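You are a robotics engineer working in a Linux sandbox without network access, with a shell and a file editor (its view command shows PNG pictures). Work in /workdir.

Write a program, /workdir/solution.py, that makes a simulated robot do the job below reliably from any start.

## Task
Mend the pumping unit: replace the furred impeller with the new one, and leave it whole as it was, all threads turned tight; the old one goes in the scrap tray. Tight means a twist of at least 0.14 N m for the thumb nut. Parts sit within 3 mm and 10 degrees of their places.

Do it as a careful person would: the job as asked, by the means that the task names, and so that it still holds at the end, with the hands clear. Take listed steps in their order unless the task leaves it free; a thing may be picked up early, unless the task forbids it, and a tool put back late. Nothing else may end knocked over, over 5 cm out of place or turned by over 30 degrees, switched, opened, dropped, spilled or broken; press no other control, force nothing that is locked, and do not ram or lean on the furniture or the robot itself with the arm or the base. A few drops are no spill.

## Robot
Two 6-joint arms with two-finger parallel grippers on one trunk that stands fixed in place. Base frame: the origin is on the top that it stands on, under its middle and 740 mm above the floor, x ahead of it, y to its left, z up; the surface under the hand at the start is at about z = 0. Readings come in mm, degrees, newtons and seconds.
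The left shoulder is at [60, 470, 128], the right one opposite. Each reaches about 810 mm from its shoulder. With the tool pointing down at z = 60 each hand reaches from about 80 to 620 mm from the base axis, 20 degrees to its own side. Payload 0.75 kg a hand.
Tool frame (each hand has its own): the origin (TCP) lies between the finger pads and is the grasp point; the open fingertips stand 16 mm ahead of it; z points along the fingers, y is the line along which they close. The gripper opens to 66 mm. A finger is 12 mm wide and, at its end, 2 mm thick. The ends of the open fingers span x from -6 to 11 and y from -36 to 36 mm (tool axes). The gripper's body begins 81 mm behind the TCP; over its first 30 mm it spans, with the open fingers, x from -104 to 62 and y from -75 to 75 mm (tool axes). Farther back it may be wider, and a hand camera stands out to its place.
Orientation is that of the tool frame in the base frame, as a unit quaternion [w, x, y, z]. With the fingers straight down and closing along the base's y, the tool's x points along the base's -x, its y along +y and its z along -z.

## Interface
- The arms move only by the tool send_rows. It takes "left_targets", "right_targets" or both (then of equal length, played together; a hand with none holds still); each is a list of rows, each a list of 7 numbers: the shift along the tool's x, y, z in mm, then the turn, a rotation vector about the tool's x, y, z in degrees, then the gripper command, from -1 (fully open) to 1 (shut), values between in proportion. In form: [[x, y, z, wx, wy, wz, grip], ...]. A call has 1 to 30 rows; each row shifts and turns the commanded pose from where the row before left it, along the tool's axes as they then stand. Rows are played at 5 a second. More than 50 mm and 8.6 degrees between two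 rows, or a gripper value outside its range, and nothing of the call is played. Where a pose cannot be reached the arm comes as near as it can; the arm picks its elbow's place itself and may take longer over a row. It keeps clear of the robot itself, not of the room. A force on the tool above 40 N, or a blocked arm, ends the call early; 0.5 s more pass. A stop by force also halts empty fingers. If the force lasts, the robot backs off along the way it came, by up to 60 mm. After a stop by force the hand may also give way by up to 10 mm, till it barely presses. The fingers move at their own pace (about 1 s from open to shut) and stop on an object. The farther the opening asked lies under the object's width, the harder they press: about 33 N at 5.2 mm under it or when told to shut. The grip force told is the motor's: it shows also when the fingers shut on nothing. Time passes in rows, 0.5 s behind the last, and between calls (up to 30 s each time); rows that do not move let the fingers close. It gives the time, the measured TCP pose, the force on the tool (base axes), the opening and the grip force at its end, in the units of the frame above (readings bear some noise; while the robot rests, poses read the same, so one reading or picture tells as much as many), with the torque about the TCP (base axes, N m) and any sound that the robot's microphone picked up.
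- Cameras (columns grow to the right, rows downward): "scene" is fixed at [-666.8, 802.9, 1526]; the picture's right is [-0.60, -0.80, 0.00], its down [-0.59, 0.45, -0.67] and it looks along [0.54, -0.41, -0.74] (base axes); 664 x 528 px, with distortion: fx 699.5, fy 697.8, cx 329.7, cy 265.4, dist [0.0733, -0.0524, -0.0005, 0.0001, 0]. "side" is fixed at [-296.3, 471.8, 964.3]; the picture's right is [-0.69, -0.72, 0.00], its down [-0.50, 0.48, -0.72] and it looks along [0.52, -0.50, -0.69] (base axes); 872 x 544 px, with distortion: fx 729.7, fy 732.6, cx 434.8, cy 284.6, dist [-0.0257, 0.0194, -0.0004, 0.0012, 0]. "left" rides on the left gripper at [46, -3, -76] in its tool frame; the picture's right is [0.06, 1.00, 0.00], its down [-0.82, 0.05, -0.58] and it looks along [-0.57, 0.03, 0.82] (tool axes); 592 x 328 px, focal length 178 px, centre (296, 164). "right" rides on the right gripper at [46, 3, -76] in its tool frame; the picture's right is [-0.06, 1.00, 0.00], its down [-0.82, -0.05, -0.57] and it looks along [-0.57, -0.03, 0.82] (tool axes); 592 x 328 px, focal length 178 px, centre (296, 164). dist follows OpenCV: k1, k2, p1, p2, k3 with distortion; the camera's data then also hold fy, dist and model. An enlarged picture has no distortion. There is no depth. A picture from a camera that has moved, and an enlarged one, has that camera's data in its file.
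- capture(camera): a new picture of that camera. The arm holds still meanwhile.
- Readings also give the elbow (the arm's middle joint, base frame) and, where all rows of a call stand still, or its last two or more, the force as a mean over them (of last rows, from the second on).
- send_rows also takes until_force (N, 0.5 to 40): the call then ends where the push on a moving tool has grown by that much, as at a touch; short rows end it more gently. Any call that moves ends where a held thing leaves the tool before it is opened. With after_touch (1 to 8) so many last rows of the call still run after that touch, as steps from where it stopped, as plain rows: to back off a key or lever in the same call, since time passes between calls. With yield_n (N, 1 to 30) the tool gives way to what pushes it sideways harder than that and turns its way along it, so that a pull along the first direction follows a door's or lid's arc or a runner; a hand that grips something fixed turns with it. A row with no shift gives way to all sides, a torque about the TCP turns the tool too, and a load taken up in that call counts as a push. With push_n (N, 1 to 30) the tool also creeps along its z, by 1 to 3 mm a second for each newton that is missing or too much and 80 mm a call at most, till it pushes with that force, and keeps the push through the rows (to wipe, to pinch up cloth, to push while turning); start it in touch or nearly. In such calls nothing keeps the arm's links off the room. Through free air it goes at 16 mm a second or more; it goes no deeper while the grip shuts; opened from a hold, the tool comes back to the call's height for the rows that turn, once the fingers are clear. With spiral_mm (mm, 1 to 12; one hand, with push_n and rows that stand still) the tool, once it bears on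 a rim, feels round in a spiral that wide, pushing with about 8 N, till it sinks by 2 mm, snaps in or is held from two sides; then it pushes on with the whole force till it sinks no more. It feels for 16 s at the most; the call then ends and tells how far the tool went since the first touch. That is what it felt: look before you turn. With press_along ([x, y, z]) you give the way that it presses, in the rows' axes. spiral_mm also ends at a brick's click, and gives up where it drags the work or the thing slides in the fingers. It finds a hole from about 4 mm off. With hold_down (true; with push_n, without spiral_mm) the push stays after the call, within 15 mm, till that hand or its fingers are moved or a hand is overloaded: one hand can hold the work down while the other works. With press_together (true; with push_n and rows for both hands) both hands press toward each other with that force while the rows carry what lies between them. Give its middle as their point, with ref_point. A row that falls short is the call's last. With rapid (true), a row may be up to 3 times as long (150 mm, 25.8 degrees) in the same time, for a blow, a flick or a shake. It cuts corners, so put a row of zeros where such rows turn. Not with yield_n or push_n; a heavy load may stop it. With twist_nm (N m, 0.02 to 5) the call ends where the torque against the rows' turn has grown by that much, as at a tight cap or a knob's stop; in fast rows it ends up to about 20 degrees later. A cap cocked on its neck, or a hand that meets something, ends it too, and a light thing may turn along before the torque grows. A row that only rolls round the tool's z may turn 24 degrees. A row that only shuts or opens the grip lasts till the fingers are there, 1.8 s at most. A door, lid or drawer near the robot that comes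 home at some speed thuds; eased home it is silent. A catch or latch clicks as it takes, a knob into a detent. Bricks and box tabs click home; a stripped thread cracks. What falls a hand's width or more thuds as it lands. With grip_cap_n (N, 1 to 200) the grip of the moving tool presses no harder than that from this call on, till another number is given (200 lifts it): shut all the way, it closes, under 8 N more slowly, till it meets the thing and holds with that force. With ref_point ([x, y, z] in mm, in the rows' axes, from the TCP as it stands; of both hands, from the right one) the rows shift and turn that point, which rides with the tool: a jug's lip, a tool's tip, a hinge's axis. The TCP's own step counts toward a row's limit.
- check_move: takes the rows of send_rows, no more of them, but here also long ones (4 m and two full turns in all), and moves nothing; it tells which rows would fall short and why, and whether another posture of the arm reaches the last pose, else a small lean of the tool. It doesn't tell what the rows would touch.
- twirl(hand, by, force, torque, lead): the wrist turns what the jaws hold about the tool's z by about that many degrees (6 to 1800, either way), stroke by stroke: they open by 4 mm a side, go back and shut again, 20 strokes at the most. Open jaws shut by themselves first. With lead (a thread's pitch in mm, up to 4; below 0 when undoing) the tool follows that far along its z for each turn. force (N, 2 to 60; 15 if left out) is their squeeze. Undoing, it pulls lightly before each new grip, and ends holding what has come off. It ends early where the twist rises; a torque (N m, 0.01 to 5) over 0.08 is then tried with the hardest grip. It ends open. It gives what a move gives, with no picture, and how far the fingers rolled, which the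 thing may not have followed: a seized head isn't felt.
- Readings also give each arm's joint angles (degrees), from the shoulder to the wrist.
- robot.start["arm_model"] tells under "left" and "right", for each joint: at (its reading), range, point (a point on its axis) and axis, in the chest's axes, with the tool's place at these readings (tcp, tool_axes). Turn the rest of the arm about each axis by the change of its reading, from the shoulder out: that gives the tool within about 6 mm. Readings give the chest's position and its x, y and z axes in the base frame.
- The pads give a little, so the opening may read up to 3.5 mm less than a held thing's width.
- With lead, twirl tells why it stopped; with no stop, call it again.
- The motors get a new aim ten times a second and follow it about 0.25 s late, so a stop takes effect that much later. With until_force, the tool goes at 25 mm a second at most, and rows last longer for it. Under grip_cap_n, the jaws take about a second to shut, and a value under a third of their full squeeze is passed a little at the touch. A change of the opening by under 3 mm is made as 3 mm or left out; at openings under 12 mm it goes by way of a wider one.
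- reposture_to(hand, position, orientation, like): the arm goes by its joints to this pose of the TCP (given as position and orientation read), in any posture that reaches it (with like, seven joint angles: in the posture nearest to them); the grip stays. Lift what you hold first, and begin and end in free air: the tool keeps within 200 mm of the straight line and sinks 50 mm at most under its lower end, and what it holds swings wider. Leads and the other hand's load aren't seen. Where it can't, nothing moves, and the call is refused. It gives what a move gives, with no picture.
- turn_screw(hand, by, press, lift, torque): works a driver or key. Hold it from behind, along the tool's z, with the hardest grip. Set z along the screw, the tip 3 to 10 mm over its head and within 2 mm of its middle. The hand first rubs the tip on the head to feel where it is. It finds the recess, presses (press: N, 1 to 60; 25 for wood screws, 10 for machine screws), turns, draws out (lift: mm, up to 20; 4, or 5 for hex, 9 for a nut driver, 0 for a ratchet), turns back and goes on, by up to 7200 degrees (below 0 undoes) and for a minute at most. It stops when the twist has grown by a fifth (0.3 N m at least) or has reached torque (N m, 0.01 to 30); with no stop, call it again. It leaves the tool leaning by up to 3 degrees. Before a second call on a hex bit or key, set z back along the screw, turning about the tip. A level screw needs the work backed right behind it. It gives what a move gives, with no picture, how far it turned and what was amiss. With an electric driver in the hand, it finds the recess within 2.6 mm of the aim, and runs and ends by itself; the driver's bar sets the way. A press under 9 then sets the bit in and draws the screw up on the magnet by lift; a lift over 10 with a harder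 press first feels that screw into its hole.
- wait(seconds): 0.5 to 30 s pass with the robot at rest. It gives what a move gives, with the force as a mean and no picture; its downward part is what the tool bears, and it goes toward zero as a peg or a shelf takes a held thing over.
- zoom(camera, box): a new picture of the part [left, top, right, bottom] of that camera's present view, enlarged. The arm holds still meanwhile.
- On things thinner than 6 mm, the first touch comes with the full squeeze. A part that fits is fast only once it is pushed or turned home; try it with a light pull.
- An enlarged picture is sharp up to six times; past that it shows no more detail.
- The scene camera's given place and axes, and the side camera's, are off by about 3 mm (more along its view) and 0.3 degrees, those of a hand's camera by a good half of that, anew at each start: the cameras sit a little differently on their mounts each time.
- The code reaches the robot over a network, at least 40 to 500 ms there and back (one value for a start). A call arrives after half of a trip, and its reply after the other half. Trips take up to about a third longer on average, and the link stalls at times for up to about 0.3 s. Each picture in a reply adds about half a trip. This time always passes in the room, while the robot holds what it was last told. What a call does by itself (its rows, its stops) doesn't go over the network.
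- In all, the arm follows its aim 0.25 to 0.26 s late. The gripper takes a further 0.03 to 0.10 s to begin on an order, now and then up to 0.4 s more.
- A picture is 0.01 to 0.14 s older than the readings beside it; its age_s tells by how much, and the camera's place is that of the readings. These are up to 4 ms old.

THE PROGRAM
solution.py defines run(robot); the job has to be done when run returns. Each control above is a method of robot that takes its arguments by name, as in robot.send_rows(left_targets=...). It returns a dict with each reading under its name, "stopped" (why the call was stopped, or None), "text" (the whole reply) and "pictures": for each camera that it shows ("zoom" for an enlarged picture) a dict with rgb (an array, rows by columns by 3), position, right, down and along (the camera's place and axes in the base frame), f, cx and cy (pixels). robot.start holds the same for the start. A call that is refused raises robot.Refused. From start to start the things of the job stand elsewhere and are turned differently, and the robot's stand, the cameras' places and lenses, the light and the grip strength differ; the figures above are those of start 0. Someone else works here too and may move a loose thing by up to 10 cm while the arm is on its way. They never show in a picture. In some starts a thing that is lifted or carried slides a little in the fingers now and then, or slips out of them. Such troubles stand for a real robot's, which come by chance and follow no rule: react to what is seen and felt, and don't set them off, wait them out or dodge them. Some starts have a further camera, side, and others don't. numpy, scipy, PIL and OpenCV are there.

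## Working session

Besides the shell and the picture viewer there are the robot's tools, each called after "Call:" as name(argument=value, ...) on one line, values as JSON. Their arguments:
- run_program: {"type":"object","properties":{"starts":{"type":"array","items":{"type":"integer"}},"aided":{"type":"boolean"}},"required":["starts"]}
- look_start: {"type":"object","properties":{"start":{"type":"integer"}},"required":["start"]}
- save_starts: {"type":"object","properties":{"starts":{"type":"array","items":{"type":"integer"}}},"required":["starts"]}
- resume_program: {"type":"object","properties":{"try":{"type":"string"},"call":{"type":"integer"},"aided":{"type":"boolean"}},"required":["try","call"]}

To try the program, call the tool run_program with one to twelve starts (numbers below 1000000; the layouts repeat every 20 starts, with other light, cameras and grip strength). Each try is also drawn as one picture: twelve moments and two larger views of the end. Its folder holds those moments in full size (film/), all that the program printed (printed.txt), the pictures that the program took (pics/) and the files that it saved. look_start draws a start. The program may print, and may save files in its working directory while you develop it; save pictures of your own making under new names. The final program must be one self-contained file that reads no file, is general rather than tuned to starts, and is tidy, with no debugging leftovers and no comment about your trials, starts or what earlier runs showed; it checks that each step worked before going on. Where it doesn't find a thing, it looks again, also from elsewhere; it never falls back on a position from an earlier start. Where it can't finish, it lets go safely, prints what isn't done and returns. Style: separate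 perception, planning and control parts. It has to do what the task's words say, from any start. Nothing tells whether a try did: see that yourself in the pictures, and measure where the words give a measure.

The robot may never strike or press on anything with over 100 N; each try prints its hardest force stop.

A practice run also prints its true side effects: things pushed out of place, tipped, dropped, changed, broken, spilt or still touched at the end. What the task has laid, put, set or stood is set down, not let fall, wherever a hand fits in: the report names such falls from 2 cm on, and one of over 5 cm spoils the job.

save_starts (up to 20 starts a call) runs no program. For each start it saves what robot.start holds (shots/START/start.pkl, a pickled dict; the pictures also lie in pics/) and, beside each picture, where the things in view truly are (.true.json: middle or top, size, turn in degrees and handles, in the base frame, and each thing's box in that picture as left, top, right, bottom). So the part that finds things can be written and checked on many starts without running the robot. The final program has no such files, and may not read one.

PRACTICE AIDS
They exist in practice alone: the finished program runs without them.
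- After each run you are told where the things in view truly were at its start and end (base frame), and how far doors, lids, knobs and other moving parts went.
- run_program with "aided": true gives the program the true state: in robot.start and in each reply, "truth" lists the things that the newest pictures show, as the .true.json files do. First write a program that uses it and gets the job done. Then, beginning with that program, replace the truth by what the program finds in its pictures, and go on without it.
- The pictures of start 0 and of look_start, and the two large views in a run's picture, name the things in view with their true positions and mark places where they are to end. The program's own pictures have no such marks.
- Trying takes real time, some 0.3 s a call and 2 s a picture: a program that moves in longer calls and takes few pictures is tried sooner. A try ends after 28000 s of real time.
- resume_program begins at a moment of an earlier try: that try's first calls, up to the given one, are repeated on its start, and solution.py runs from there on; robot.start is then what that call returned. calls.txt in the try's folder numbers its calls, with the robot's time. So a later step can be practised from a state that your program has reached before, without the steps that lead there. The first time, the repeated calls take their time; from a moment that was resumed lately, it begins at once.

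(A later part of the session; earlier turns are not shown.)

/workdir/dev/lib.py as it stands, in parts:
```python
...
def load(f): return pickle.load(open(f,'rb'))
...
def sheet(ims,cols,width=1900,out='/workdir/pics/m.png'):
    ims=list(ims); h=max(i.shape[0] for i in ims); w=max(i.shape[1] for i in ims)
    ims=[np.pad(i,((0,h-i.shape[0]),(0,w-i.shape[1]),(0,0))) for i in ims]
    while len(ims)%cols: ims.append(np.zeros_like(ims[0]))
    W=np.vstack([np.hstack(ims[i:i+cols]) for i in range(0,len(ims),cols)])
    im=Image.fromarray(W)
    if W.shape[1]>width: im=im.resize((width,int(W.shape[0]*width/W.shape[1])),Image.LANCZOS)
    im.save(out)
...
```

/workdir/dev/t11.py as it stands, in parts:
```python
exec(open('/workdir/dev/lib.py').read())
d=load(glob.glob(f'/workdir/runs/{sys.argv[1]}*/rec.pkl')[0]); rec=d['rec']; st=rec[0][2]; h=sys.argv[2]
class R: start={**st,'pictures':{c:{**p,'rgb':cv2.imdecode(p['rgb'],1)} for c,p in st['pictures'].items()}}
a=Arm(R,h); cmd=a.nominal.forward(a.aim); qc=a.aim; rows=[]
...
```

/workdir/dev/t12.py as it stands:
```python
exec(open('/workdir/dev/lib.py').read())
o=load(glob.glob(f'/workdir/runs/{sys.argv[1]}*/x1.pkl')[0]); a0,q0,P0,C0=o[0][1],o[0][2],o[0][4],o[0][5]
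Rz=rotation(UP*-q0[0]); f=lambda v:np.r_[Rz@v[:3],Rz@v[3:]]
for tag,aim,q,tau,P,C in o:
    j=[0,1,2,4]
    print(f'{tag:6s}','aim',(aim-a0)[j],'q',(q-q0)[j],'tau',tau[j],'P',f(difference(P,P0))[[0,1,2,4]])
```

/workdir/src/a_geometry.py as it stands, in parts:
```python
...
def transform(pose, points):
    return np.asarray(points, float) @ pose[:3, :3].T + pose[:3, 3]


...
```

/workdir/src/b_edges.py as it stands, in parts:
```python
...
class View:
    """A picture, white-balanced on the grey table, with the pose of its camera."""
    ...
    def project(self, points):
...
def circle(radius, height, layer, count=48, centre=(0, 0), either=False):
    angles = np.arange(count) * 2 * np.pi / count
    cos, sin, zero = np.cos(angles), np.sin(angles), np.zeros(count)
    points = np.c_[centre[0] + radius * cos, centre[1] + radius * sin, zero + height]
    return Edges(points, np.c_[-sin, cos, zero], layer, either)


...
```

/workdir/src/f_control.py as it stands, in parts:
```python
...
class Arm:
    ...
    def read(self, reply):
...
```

```bash
cd /workdir && python3 dev/t12.py 032
```

```text
zero0  aim [0. 0. 0. 0.] q [0. 0. 0. 0.] tau [ 0.13 -2.06  0.71 -0.17] P [0. 0. 0. 0.]
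zero0  aim [0. 0. 0. 0.] q [ 0.01 -0.02 -0.01  0.02] tau [ 0.19 -2.23  0.51 -0.18] P [-0.09  0.05  0.2   0.  ]
zero0  aim [0. 0. 0. 0.] q [ 0.01  0.05 -0.16  0.22] tau [ 0.16 -1.91  0.55 -0.15] P [-0.26  0.15  0.4   0.11]
zero0  aim [0. 0. 0. 0.] q [ 0.03 -0.   -0.13  0.24] tau [ 0.28 -1.98  0.39 -0.12] P [-0.47  0.39  0.7   0.11]
pitch+0 aim [-0.    0.1  -0.17  0.17] q [ 0.04 -0.02 -0.13  0.27] tau [ 0.19 -1.93  0.28 -0.12] P [-0.56  0.44  0.9   0.11]
pitch+0 aim [-0.    0.2  -0.34  0.34] q [ 0.03 -0.24  0.51 -0.16] tau [ 0.06 -2.    0.89 -0.18] P [-1.19  0.34 -0.5   0.11]
pitch+0 aim [-0.    0.3  -0.51  0.51] q [ 0.02 -0.28  0.53 -0.14] tau [ 0.15 -1.73  0.06  0.09] P [-1.33  0.3  -0.3   0.11]
pitch+0 aim [-0.    0.4  -0.68  0.68] q [ 0.04 -0.34  0.06  0.64] tau [ 0.09 -0.97 -1.26  0.15] P [-2.72  0.29  2.7   0.36]
pitch+0 aim [-0.    0.5  -0.86  0.85] q [ 0.05 -0.37  0.02  0.6 ] tau [ 0.25 -0.78 -1.03  0.17] P [-2.49  0.28  3.2   0.25]
pitch+0 aim [-0.    0.6  -1.03  1.03] q [ 0.06 -0.34 -0.13  0.72] tau [ 0.   -0.89 -0.75  0.08] P [-2.44  0.37  3.7   0.25]
pitch+0 aim [-0.    0.71 -1.2   1.2 ] q [ 0.06 -0.39 -0.1   0.63] tau [ 0.09 -0.92 -0.55 -0.13] P [-2.27  0.27  4.    0.14]
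pitch+0 aim [-0.    0.81 -1.38  1.37] q [ 0.07 -0.37 -0.17  0.68] tau [ 0.17 -0.89  0.06 -0.1 ] P [-2.22  0.35  4.2   0.14]
pitch-0 aim [-0.    0.71 -1.2   1.2 ] q [ 0.13 -0.5  -0.06  0.58] tau [ 0.16 -0.51 -1.06  0.2 ] P [-2.33  0.76  4.7   0.03]
pitch-0 aim [-0.    0.6  -1.03  1.03] q [ 0.14 -0.47 -0.2   0.7 ] tau [ 0.02 -0.59 -0.83  0.18] P [-2.28  0.85  5.2   0.03]
pitch-0 aim [-0.    0.5  -0.86  0.85] q [ 0.07 -0.46 -0.31  0.77] tau [-0.08 -0.68 -0.7   0.06] P [-2.21  0.58  5.7  -0.  ]
pitch-0 aim [-0.    0.4  -0.68  0.68] q [ 0.06 -0.42 -0.46  0.88] tau [ 0.02 -0.15 -0.51  0.19] P [-2.12  0.53  6.1  -0.  ]
pitch-0 aim [-0.    0.3  -0.51  0.51] q [ 0.1  -0.51 -0.4   0.8 ] tau [ 0.23 -0.44 -0.7   0.16] P [-2.11  0.75  6.6  -0.11]
pitch-0 aim [-0.    0.2  -0.34  0.34] q [ 0.09 -0.47 -0.52  0.88] tau [ 0.22 -0.5  -0.66  0.13] P [-2.02  0.7   6.9  -0.11]
pitch-0 aim [-0.    0.1  -0.17  0.17] q [ 0.1  -0.55 -0.42  0.75] tau [ 0.04 -0.47 -0.52  0.14] P [-1.93  0.65  7.1  -0.22]
pitch-0 aim [ 0. -0.  0. -0.] q [ 0.09 -0.54 -0.37  0.57] tau [ 0.04 -1.21  0.84 -0.24] P [-1.45  0.49  6.7  -0.33]
x+0    aim [ 0.   -0.12  0.2  -0.08] q [ 0.13 -0.62  0.28  0.14] tau [-0.01 -1.22  0.97 -0.19] P [-1.9   0.51  4.   -0.19]
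x+0    aim [ 0.   -0.23  0.39 -0.16] q [ 0.13 -0.64  0.32  0.12] tau [ 0.03 -1.37  0.75 -0.18] P [-1.98  0.56  4.   -0.19]
x+0    aim [ 0.   -0.35  0.59 -0.24] q [ 0.13 -0.68  0.37  0.12] tau [ 0.03 -1.34  0.67 -0.13] P [-2.12  0.53  4.1  -0.19]
x+0    aim [ 0.   -0.46  0.78 -0.32] q [ 0.13 -0.7   0.41  0.1 ] tau [ 0.15 -1.32  0.57 -0.14] P [-2.21  0.58  4.1  -0.19]
x+0    aim [ 0.   -0.57  0.97 -0.4 ] q [ 0.1  -0.74  0.84 -0.07] tau [ 0.12 -1.68  0.89 -0.17] P [-2.93  0.53  2.2   0.03]
x+0    aim [ 0.   -0.68  1.16 -0.48] q [ 0.11 -0.8   0.95 -0.12] tau [-0.1  -1.55  0.83 -0.18] P [-3.15  0.54  2.2   0.03]
x+0    aim [ 0.   -0.8   1.35 -0.56] q [ 0.11 -0.83  0.97 -0.11] tau [ 0.06 -1.69  0.63 -0.17] P [-3.24  0.59  2.3   0.03]
x+0    aim [ 0.   -0.91  1.54 -0.63] q [ 0.11 -0.86  1.01 -0.12] tau [-0.06 -1.87  0.8  -0.18] P [-3.37  0.56  2.4   0.03]
x-0    aim [ 0.   -0.8   1.35 -0.56] q [ 0.09 -0.91  1.1  -0.15] tau [-0.   -1.48  0.83 -0.21] P [-3.56  0.43  2.4   0.03]
x-0    aim [ 0.   -0.68  1.16 -0.48] q [ 0.1  -0.93  1.09 -0.13] tau [-0.12 -1.79  0.56 -0.17] P [-3.65  0.48  2.6   0.03]
x-0    aim [ 0.   -0.57  0.97 -0.4 ] q [ 0.1  -0.95  1.09 -0.1 ] tau [-0.11 -1.32 -0.02 -0.01] P [-3.73  0.53  2.8   0.03]
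x-0    aim [ 0.   -0.46  0.78 -0.32] q [ 0.16 -0.96  1.02 -0.11] tau [ 0.08 -0.89 -0.58  0.15] P [-3.51  0.52  3.2  -0.05]
x-0    aim [ 0.   -0.35  0.59 -0.25] q [ 0.17 -0.93  0.9  -0.02] tau [ 0.28 -1.03 -0.54  0.14] P [-3.46  0.61  3.6  -0.05]
x-0    aim [ 0.   -0.23  0.4  -0.17] q [ 0.21 -1.    0.83  0.  ] tau [-0.   -0.24 -1.02  0.2 ] P [-3.4   0.92  4.5  -0.16]
x-0    aim [ 0.   -0.12  0.21 -0.09] q [ 0.24 -1.04  0.81 -0.04] tau [ 0.19 -0.75 -1.09  0.17] P [-3.21  1.04  5.   -0.27]
x-0    aim [-0.   -0.01  0.01 -0.01] q [ 0.22 -1.07  0.64  0.01] tau [-0.06 -0.25 -1.18  0.12] P [-2.94  1.11  6.1  -0.41]
y+0    aim [ 0.05 -0.01  0.01 -0.01] q [ 0.22 -1.01  0.46  0.14] tau [ 0.17 -0.07 -0.98  0.06] P [-2.8   1.15  6.6  -0.41]
y+0    aim [ 0.09 -0.01  0.01 -0.01] q [ 0.21 -0.95  0.27  0.26] tau [ 0.17 -0.03 -0.59  0.07] P [-2.63  1.05  7.   -0.41]
y+0    aim [ 0.14 -0.01  0.01 -0.01] q [ 0.3  -1.04  0.42  0.11] tau [ 0.12 -0.56  0.41 -0.14] P [-2.59  1.72  7.1  -0.52]
y+0    aim [ 0.18 -0.    0.01 -0.01] q [ 0.31 -1.05  0.43  0.1 ] tau [ 0.31 -0.3   0.09 -0.03] P [-2.62  1.86  7.1  -0.52]
y+0    aim [ 0.23 -0.    0.01 -0.  ] q [ 0.31 -1.05  0.38  0.14] tau [ 0.16 -0.3   0.02 -0.01] P [-2.62  1.86  7.3  -0.52]
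y+0    aim [ 0.27 -0.    0.01 -0.  ] q [ 0.33 -1.05  0.38  0.16] tau [ 0.13 -0.36 -0.08  0.03] P [-2.66  1.99  7.4  -0.52]
y+0    aim [ 0.32 -0.    0.01 -0.  ] q [ 0.46 -1.01  0.24  0.25] tau [ 0.34 -0.01 -0.61  0.2 ] P [-2.55  3.2   7.7  -0.52]
y+0    aim [ 0.36 -0.    0.01 -0.  ] q [ 0.48 -1.07  0.29  0.15] tau [ 0.15  0.02 -0.6   0.1 ] P [-2.41  3.23  8.   -0.63]
y-0    aim [ 0.32 -0.    0.01 -0.  ] q [ 0.49 -1.1   0.33  0.13] tau [-0.07 -0.46  0.51 -0.01] P [-2.5   3.28  8.   -0.63]
y-0    aim [ 0.27 -0.    0.01 -0.  ] q [ 0.49 -1.12  0.35  0.14] tau [-0.04 -0.69  0.36  0.01] P [-2.58  3.33  8.1  -0.63]
y-0    aim [ 0.23 -0.    0.01 -0.  ] q [ 0.49 -1.11  0.32  0.16] tau [-0.05 -0.09 -0.24  0.02] P [-2.58  3.33  8.2  -0.63]
y-0    aim [ 0.18 -0.    0.01 -0.01] q [ 0.47 -1.11  0.3   0.18] tau [-0.15 -0.18  0.13  0.09] P [-2.6   3.11  8.3  -0.63]
y-0    aim [ 0.14 -0.01  0.01 -0.01] q [ 0.46 -1.13  0.3   0.19] tau [-0.14 -0.42  0.14 -0.05] P [-2.65  3.02  8.4  -0.63]
y-0    aim [ 0.09 -0.01  0.01 -0.01] q [ 0.45 -1.14  0.3   0.2 ] tau [-0.07 -0.16  0.21  0.  ] P [-2.7   2.94  8.5  -0.63]
y-0    aim [ 0.05 -0.01  0.01 -0.01] q [ 0.27 -1.21  0.33  0.22] tau [-0.18 -0.11 -1.05 -0.18] P [-2.9   1.78  9.   -0.66]
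y-0    aim [ 0.   -0.01  0.01 -0.01] q [ 0.27 -1.3   0.45  0.08] tau [-0.26 -0.07 -0.21 -0.17] P [-2.86  1.65  9.2  -0.77]
z+0    aim [-0.   -0.02  0.16 -0.13] q [ 0.23 -1.17  0.24  0.12] tau [-0.01 -0.16  0.36 -0.21] P [-2.28  1.66  9.1  -0.8 ]
z+0    aim [-0.   -0.04  0.3  -0.26] q [ 0.19 -1.22  0.33 -0.06] tau [-0.08 -0.15  0.37 -0.16] P [-1.97  1.59  9.1  -0.94]
z+0    aim [-0.   -0.06  0.45 -0.39] q [ 0.13 -1.19  0.25 -0.11] tau [-0.14 -0.07  1.05 -0.2 ] P [-1.51  0.98  9.3  -1.06]
z+0    aim [-0.   -0.08  0.59 -0.52] q [ 0.11 -1.22  0.64 -0.36] tau [-0.06 -0.28  1.06 -0.22] P [-1.78  0.91  7.5  -0.94]
z+0    aim [-0.   -0.09  0.73 -0.64] q [ 0.11 -1.26  0.73 -0.41] tau [-0.31 -0.17  0.97 -0.18] P [-1.92  0.87  7.4  -0.94]
z+0    aim [-0.   -0.11  0.88 -0.77] q [ 0.11 -1.29  1.   -0.66] tau [-0.03 -0.36  1.04 -0.2 ] P [-1.87  0.96  6.2  -0.94]
z+0    aim [-0.   -0.12  1.02 -0.89] q [ 0.1  -1.32  1.32 -0.95] tau [-0.27 -0.47  1.02 -0.2 ] P [-1.83  0.82  4.8  -0.94]
z+0    aim [-0.   -0.14  1.16 -1.02] q [ 0.09 -1.3   1.35 -1.  ] tau [-0.1  -0.45  0.99 -0.21] P [-1.75  0.77  4.5  -0.94]
z+0    aim [-0.   -0.15  1.3  -1.15] q [ 0.09 -1.35  1.46 -1.06] tau [-0.23 -0.59  0.86 -0.18] P [-1.88  0.74  4.3  -0.94]
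z+0    aim [-0.   -0.17  1.44 -1.27] q [-0.01 -1.28  1.69 -1.24] tau [-0.25 -0.66  0.92 -0.14] P [-1.89 -0.07  2.6  -0.83]
pitch+1.5 aim [-0.   -0.07  1.27 -1.1 ] q [ 0.03 -1.33  1.55 -0.83] tau [ 0.   -0.19 -0.38 -0.23] P [-2.93  0.53  3.7  -0.61]
pitch+1.5 aim [-0.    0.03  1.11 -0.93] q [-0.03 -1.3   1.46 -1.03] tau [-0.12  0.01  0.01  0.11] P [-1.96  0.2   3.9  -0.86]
pitch+1.5 aim [-0.    0.13  0.94 -0.77] q [-0.03 -1.37  1.57 -1.06] tau [-0.12  0.3  -0.45  0.21] P [-2.23  0.13  4.   -0.86]
pitch+1.5 aim [-0.    0.22  0.77 -0.6 ] q [-0.03 -1.37  1.52 -1.02] tau [-0.16  0.17 -0.    0.02] P [-2.23  0.13  4.2  -0.86]
pitch+1.5 aim [-0.    0.32  0.61 -0.43] q [-0.05 -1.31  1.05 -0.47] tau [ 0.07  0.72 -0.08  0.18] P [-2.7  -0.29  6.1  -0.72]
pitch+1.5 aim [-0.    0.42  0.44 -0.26] q [ 0.01 -1.36  1.33 -0.67] tau [ 0.14  0.19  0.89 -0.12] P [-2.88 -0.19  5.1  -0.69]
pitch+1.5 aim [-0.    0.52  0.27 -0.09] q [ 0.01 -1.32  0.97 -0.13] tau [ 0.01  1.03 -0.78 -0.05] P [-3.67  0.04  6.6  -0.47]
pitch+1.5 aim [-0.    0.62  0.1   0.08] q [-0.01 -1.35  0.66  0.21] tau [ 0.26  1.24 -0.94  0.19] P [-3.99 -0.12  8.5  -0.47]
pitch-1.5 aim [-0.    0.52  0.27 -0.09] q [ 0.02 -1.29  0.53  0.07] tau [0.04 0.88 0.25 0.02] P [-3.05 -0.09  8.7  -0.69]
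pitch-1.5 aim [-0.    0.42  0.44 -0.26] q [ 0.02 -1.23  0.49 -0.07] tau [ 0.12  0.65  0.68 -0.1 ] P [-2.38 -0.13  8.3  -0.8 ]
pitch-1.5 aim [-0.    0.32  0.61 -0.43] q [-0.   -1.27  0.61 -0.17] tau [0.   0.47 0.12 0.15] P [-2.42  0.01  8.1  -0.83]
pitch-1.5 aim [-0.    0.22  0.78 -0.6 ] q [ 0.01 -1.25  1.04 -0.73] tau [ 0.18  0.07  1.08 -0.21] P [-1.7   0.05  5.7  -0.95]
pitch-1.5 aim [-0.    0.12  0.94 -0.77] q [ 0.06 -1.22  1.33 -0.8 ] tau [-0.05 -0.31  0.67  0.02] P [-2.27  0.27  3.9  -0.69]
pitch-1.5 aim [-0.    0.03  1.11 -0.94] q [ 0.05 -1.26  1.42 -0.85] tau [-0.23 -0.16  0.41  0.07] P [-2.41  0.23  3.8  -0.69]
pitch-1.5 aim [-0.   -0.07  1.28 -1.1 ] q [ 0.03 -1.33  1.51 -0.84] tau [ 0.28  0.    0.1  -0.1 ] P [-2.75 -0.38  3.9  -0.66]
pitch-1.5 aim [-0.   -0.17  1.44 -1.27] q [ 0.04 -1.34  1.92 -1.05] tau [ 0.29  0.05 -0.93  0.17] P [-3.3   0.28  1.9  -0.47]
x+1.5  aim [-0.   -0.28  1.63 -1.35] q [ 0.07 -1.31  1.75 -1.1 ] tau [ 0.11 -0.29  0.02 -0.22] P [-2.56 -0.03  2.5  -0.66]
x+1.5  aim [-0.   -0.39  1.82 -1.43] q [ 0.02 -1.31  1.72 -1.25] tau [-0.01 -0.53 -0.18 -0.21] P [-1.96  0.2   2.6  -0.83]
x+1.5  aim [-0.   -0.5   2.01 -1.51] q [ 0.1  -1.4   2.33 -1.7 ] tau [ 0.09 -1.07  0.68 -0.16] P [-2.32  0.18  0.3  -0.78]
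x+1.5  aim [-0.   -0.61  2.2  -1.58] q [ 0.03 -1.5   2.72 -1.95] tau [-0.01 -1.14  0.94 -0.19] P [-2.75  0.43 -0.9  -0.72]
x+1.5  aim [-0.   -0.72  2.38 -1.66] q [-0.01 -1.44  2.95 -1.98] tau [ 0.13 -1.33  0.59  0.1 ] P [-3.27 -0.08 -2.6  -0.47]
x+1.5  aim [-0.   -0.83  2.57 -1.74] q [-0.   -1.46  2.95 -1.92] tau [ 0.16 -1.25  0.11  0.13] P [-3.47 -0.42 -2.4  -0.44]
x+1.5  aim [-0.   -0.94  2.75 -1.81] q [ 0.   -1.52  3.04 -1.99] tau [ 0.23 -1.48  0.58 -0.19] P [-3.58 -0.01 -2.4  -0.47]
x+1.5  aim [-0.   -1.05  2.94 -1.89] q [ 0.12 -1.53  3.14 -1.91] tau [ 0.13 -1.55  0.75 -0.15] P [-4.19  0.33 -2.8  -0.3 ]
x-1.5  aim [-0.   -0.94  2.75 -1.81] q [ 0.12 -1.52  2.98 -1.79] tau [-0.06 -1.47  0.6  -0.17] P [-4.08  0.73 -2.1  -0.33]
x-1.5  aim [-0.   -0.83  2.57 -1.74] q [ 0.1  -1.6   3.05 -1.9 ] tau [ 0.11 -1.27 -0.08 -0.18] P [-4.    0.46 -1.8  -0.44]
x-1.5  aim [-0.   -0.73  2.39 -1.66] q [ 0.07 -1.67  2.91 -1.57] tau [ 0.11 -0.24 -1.11  0.21] P [-4.77  0.32 -0.4  -0.33]
x-1.5  aim [-0.   -0.62  2.2  -1.58] q [ 0.12 -1.73  2.7  -1.65] tau [ 0.21 -0.39  0.06 -0.1 ] P [-3.89  0.85  1.3  -0.69]
x-1.5  aim [-0.   -0.51  2.01 -1.51] q [ 0.09 -1.68  2.5  -1.55] tau [-0.29  0.12 -1.05  0.12] P [-3.62  0.93  1.8  -0.72]
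x-1.5  aim [-0.   -0.39  1.83 -1.43] q [ 0.08 -1.79  2.08 -1.21] tau [-0.04  0.38 -1.15  0.23] P [-3.66  0.26  5.   -0.92]
x-1.5  aim [-0.   -0.28  1.64 -1.35] q [ 0.08 -1.74  1.95 -1.12] tau [-0.04  0.56 -0.27 -0.03] P [-3.52  0.3   5.3  -0.92]
x-1.5  aim [-0.   -0.17  1.45 -1.28] q [ 0.08 -1.72  1.86 -1.06] tau [-0.14  0.38 -0.45 -0.02] P [-3.44  0.25  5.5  -0.91]
y+1.5  aim [ 0.04 -0.17  1.45 -1.28] q [ 0.11 -1.65  1.57 -0.95] tau [ 0.08  0.36 -0.4   0.03] P [-2.89  0.39  6.4  -1.03]
y+1.5  aim [ 0.09 -0.17  1.45 -1.28] q [ 0.07 -1.74  1.88 -1.42] tau [ 0.07  0.25  0.96 -0.06] P [-2.27  0.27  5.6  -1.28]
y+1.5  aim [ 0.13 -0.17  1.45 -1.28] q [ 0.09 -1.72  1.93 -1.49] tau [ 0.29 -0.14  0.74 -0.09] P [-2.17  0.44  5.2  -1.28]
y+1.5  aim [ 0.18 -0.17  1.45 -1.27] q [ 0.22 -1.7   1.88 -1.45] tau [ 0.16  0.2   0.41 -0.16] P [-2.1   1.56  5.3  -1.28]
y+1.5  aim [ 0.23 -0.17  1.45 -1.27] q [ 0.28 -1.68  1.82 -1.39] tau [-0.03  0.57 -0.38  0.14] P [-2.14  1.69  5.4  -1.25]
y+1.5  aim [ 0.27 -0.17  1.45 -1.27] q [ 0.32 -1.71  2.04 -1.61] tau [ 0.26 -0.35  0.96 -0.19] P [-2.05  2.45  4.5  -1.28]
y+1.5  aim [ 0.32 -0.17  1.44 -1.27] q [ 0.33 -1.76  2.17 -1.68] tau [ 0.05 -0.25  0.24 -0.06] P [-2.23  2.55  4.3  -1.28]
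y+1.5  aim [ 0.36 -0.17  1.44 -1.27] q [ 0.35 -1.77  2.18 -1.69] tau [ 0.05 -0.    0.42 -0.03] P [-2.26  2.69  4.3  -1.28]
y-1.5  aim [ 0.32 -0.17  1.44 -1.27] q [ 0.35 -1.79  2.22 -1.71] tau [ 0.02  0.07 -0.05  0.15] P [-2.35  2.74  4.3  -1.28]
y-1.5  aim [ 0.27 -0.17  1.45 -1.27] q [ 0.35 -1.79  2.2  -1.69] tau [-0.01  0.19  0.08  0.04] P [-2.35  2.74  4.4  -1.28]
y-1.5  aim [ 0.23 -0.17  1.45 -1.27] q [ 0.35 -1.79  2.18 -1.66] tau [-0.15  0.07 -0.04 -0.  ] P [-2.35  2.74  4.5  -1.28]
y-1.5  aim [ 0.18 -0.17  1.45 -1.28] q [ 0.35 -1.76  2.11 -1.63] tau [0.09 0.17 0.06 0.04] P [-2.26  2.69  4.6  -1.28]
y-1.5  aim [ 0.13 -0.17  1.45 -1.28] q [ 0.35 -1.76  2.07 -1.59] tau [-0.16  0.36 -0.32  0.07] P [-2.26  2.69  4.8  -1.28]
y-1.5  aim [ 0.09 -0.17  1.45 -1.28] q [ 0.27 -1.76  2.08 -1.27] tau [ 0.16  0.49 -0.64  0.22] P [-3.4   2.3   4.7  -0.94]
y-1.5  aim [ 0.04 -0.17  1.45 -1.28] q [ 0.22 -1.82  2.04 -1.27] tau [-0.15  0.61 -0.77  0.08] P [-3.34  1.81  5.5  -1.06]
y-1.5  aim [-0.   -0.17  1.45 -1.28] q [ 0.2  -1.76  1.88 -1.17] tau [-0.22  0.69 -0.74  0.11] P [-3.13  1.57  5.8  -1.06]
z+1.5  aim [-0.   -0.19  1.59 -1.4 ] q [ 0.22 -1.8   2.   -1.48] tau [-0.25  0.25  1.15 -0.19] P [-2.46  1.53  5.5  -1.28]
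z+1.5  aim [-0.   -0.2   1.73 -1.53] q [ 0.21 -1.72  1.97 -1.52] tau [0.16 0.77 0.42 0.21] P [-2.15  1.47  5.   -1.28]
z+1.5  aim [-0.   -0.21  1.86 -1.65] q [ 0.17 -1.75  2.16 -1.82] tau [-0.02  0.63  0.47  0.22] P [-1.71  1.44  4.3  -1.42]
z+1.5  aim [-0.   -0.23  2.   -1.77] q [ 0.15 -1.72  2.13 -1.82] tau [-0.23  0.18  0.59 -0.19] P [-1.58  1.26  4.2  -1.42]
z+1.5  aim [-0.   -0.24  2.13 -1.9 ] q [ 0.17 -1.75  2.24 -1.77] tau [-0.13  0.49 -0.08  0.2 ] P [-2.13  1.11  3.8  -1.28]
z+1.5  aim [-0.   -0.25  2.27 -2.02] q [ 0.18 -1.75  2.81 -2.35] tau [-0.23 -0.23  0.96 -0.12] P [-1.86  1.18  0.8  -1.28]
z+1.5  aim [-0.   -0.26  2.4  -2.14] q [ 0.17 -1.79  2.97 -2.45] tau [0.04 0.15 0.13 0.03] P [-1.99  1.15  0.4  -1.28]
z+1.5  aim [-0.   -0.27  2.54 -2.26] q [ 0.2  -1.67  2.79 -2.25] tau [-0.03  0.13  0.65 -0.2 ] P [-2.04  1.06  0.3  -1.14]
z+1.5  aim [-0.   -0.28  2.67 -2.39] q [ 0.13 -1.8   3.07 -2.55] tau [-0.01  0.09  0.68 -0.18] P [-1.97  0.79 -0.1  -1.28]
z+1.5  aim [-0.   -0.29  2.8  -2.51] q [ 0.14 -1.82  3.14 -2.59] tau [-0.09  0.08  0.13  0.02] P [-2.06  0.84 -0.2  -1.28]
```

```bash
cd /workdir && grep -n '\*' runs/030*/log.txt | cut -c1-220 | tail -12; cat > dev/t13.py <<'E'
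exec(open('/workdir/dev/lib.py').read())
d=load(glob.glob(f'/workdir/runs/{sys.argv[1]}*/rec.pkl')[0]); rec=d['rec']
ims=[]
for n,(name,k,r) in enumerate(rec):
    if int(sys.argv[2])<=n<=int(sys.argv[3]):
        for c,p in r['pictures'].items():
            im=cv2.imdecode(p['rgb'],1); g=170/np.percentile(im,80); im=np.clip(im*g,0,255).astype(np.uint8)
            s=min(630/im.shape[1],480/im.shape[0]); im=cv2.resize(im,None,fx=s,fy=s,interpolation=cv2.INTER_AREA); cv2.putText(im,f'{n} {c}',(4,16),0,.6,(0,255,255),2); ims.append(im)
sheet(ims,3)
print(len(ims))
E
python3 dev/t13.py 030 79 230
```

```text
58:  41   73.9      * measure_held strainer <163.7 -175.3 34.6 y-0.3 t0.2> -> <164.3 -174.4 35.2 y-0.3 t0.7> 0.98/50 TRUE [163.0, -169.0] z33.0 y-90.0 t1
92:  70  129.7      * measure_held inlet cover <121.0 -66.8 36.9 y-89.8 t0.2> -> <121.7 -67.6 37.7 y-89.8 t0.7> 0.93/85 TRUE [119.0, -60.0] z36.0 y-180.0 t1
107:  80  150.2     * measure . <250.5 -6.9 0.0 y-0.3 t0.0> -> <250.9 -7.2 0.6 y-0.4 t0.3> 0.86/155 TRUE [163.0, -170.0] z0.0 y-89.0 t0
204: 171  334.2      * measure_held thumb nut <391.4 -100.2 38.9 y149.7 t0.5> -> <393.0 -98.4 39.8 y149.7 t1.1> 0.68/25 TRUE [391.0, -91.0] z39.0 y175.0 t0
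219: 181  353.0     * measure . <250.5 -6.9 0.0 y-0.3 t0.0> -> <250.2 -7.7 0.3 y-0.5 t0.3> 0.86/144 TRUE [163.0, -170.0] z0.0 y-89.0 t0
242: 214  407.9     * measure_on_table scrap tray <272.0 -316.0 0.0 y-79.5 t0.0> -> <284.1 -318.3 4.2 y-79.4 t0.1> 0.69/75 TRUE [282.0, -312.0] z0.0 y-79.0 t0
246: 216  411.6     * measure_held furred impeller <282.8 -320.9 36.4 y-0.2 t0.6> -> <285.0 -319.8 36.5 y-0.2 t0.6> 0.19/11 TRUE [281.0, -314.0] z33.0 y-89.0 t1
259: 225  427.4      * measure_on_table new impeller <331.5 -182.0 0.0 y-2.7 t0.0> -> <333.2 -183.5 1.6 y-6.5 t0.4> 0.80/102 TRUE [332.0, -177.0] z0.0 y-7.0 t0
264: 228  431.9     * measure_part new impeller <333.2 -183.5 0.0 y-6.5 t0.0> -> <333.2 -183.5 0.0 y-6.5 t0.0> 0.00/0 TRUE [419.0, -198.0] z0.0 y-7.0 t0
276:    try: r = _f(self, *a, **k)
282:    try: r = _f(self, *a, **k)
288:    try: r = _f(self, *a, **k)
10
```

View /workdir/pics/m.png

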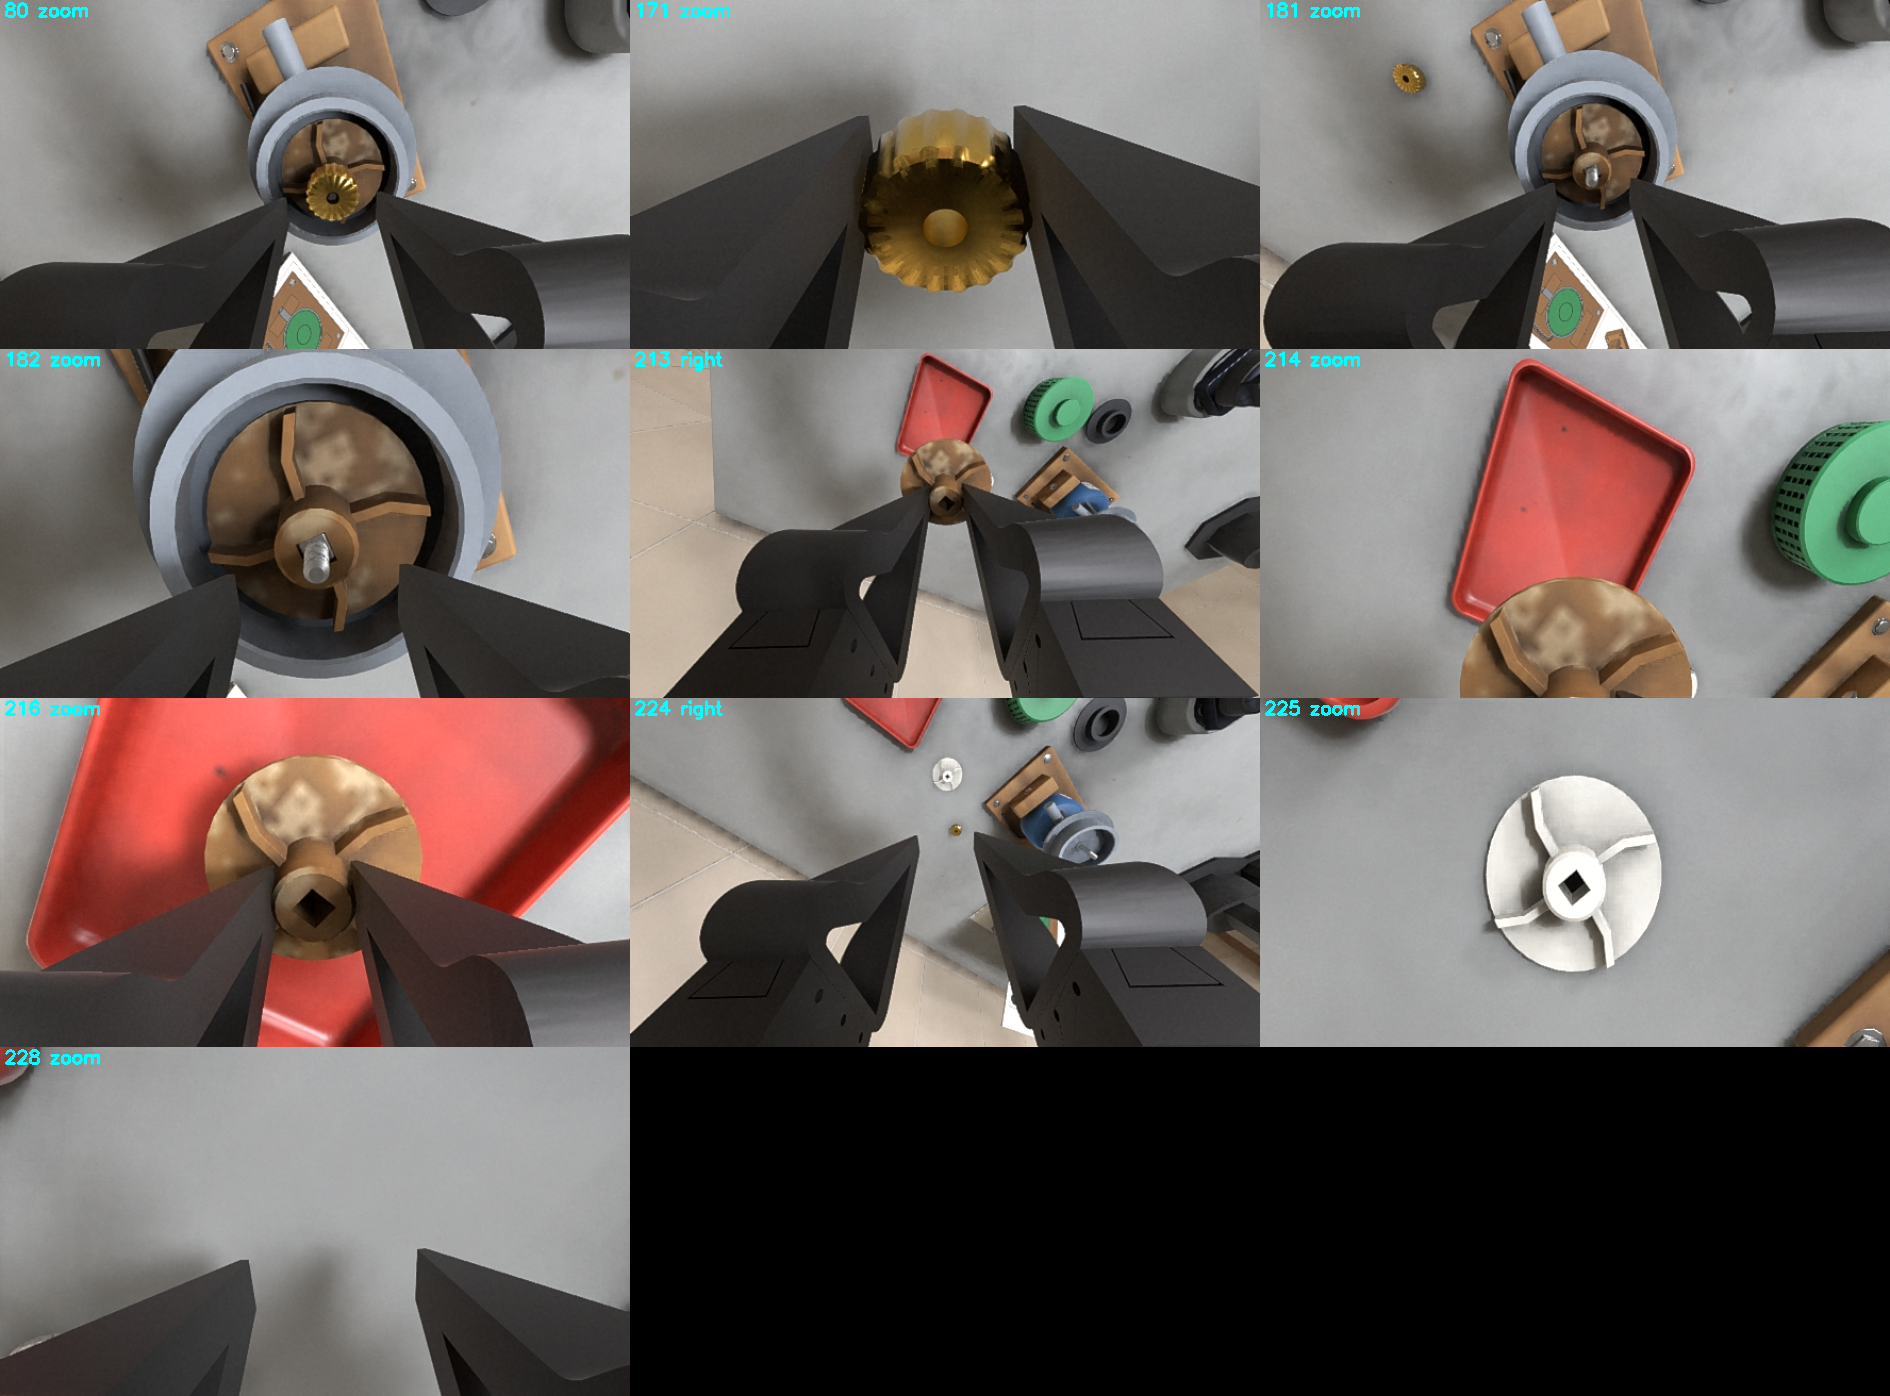

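```bash
cd /workdir && cat >> dev/lib.py <<'E'
def recview(d,fit):
    name,k,r=d['rec'][fit['n']]; p=list(r['pictures'].values())[0] if len(r['pictures'])==1 else None
    v=View({**p,'rgb':cv2.imdecode(p['rgb'],1)},fit['cam']); v.blocked=np.unpackbits(fit['blocked'])[:v.blocked.size].reshape(v.blocked.shape); return v
def rectify(v,pose,z,half=30,ppm=10):
    g=(np.arange(2*half*ppm)+.5)/ppm-half; P=np.stack([*np.meshgrid(g,-g),np.full((len(g),len(g)),z)],-1)
    px=v.project(transform(pose,P)).astype(np.float32); im=cv2.remap(v.raw,px,None,cv2.INTER_CUBIC); im=np.clip(im*(200/np.percentile(im,95)),0,255).astype(np.uint8)
    for t in range(-half,half,5):
        for s in range(-half,half,5): cv2.circle(im,((t+half)*ppm,(s+half)*ppm),2 if t and s else 3,(0,255,255),-1)
    return im
E
cat > dev/t14.py <<'E'
exec(open('/workdir/dev/lib.py').read())
d=load(glob.glob('/workdir/runs/030*/rec.pkl')[0])
F={f['n']:f for f in d['fits']}; print([(f['n'],f['fn']) for f in d['fits']])
ims=[]
for z in (9,11,13):
    f=F[225]; ims.append(rectify(recview(d,f),f['pose'],z))
for z in (9,11,13):
    f=F[216]; ims.append(rectify(recview(d,f),f['args'][0],z))
sheet(ims,3)
E
python3 dev/t14.py
```

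```text
[(6, 'find_pump'), (8, 'find_pump'), (10, 'find_pump'), (12, 'find_pump'), (16, 'find_pump'), (18, 'find_pump'), (20, 'find_pump'), (23, 'measure_on_table'), (26, 'measure_on_table'), (41, 'measure_held'), (70, 'measure_held'), (80, 'measure'), (171, 'measure_held'), (181, 'measure'), (214, 'measure_on_table'), (216, 'measure_held'), (225, 'measure_on_table'), (228, 'measure_part')]
```

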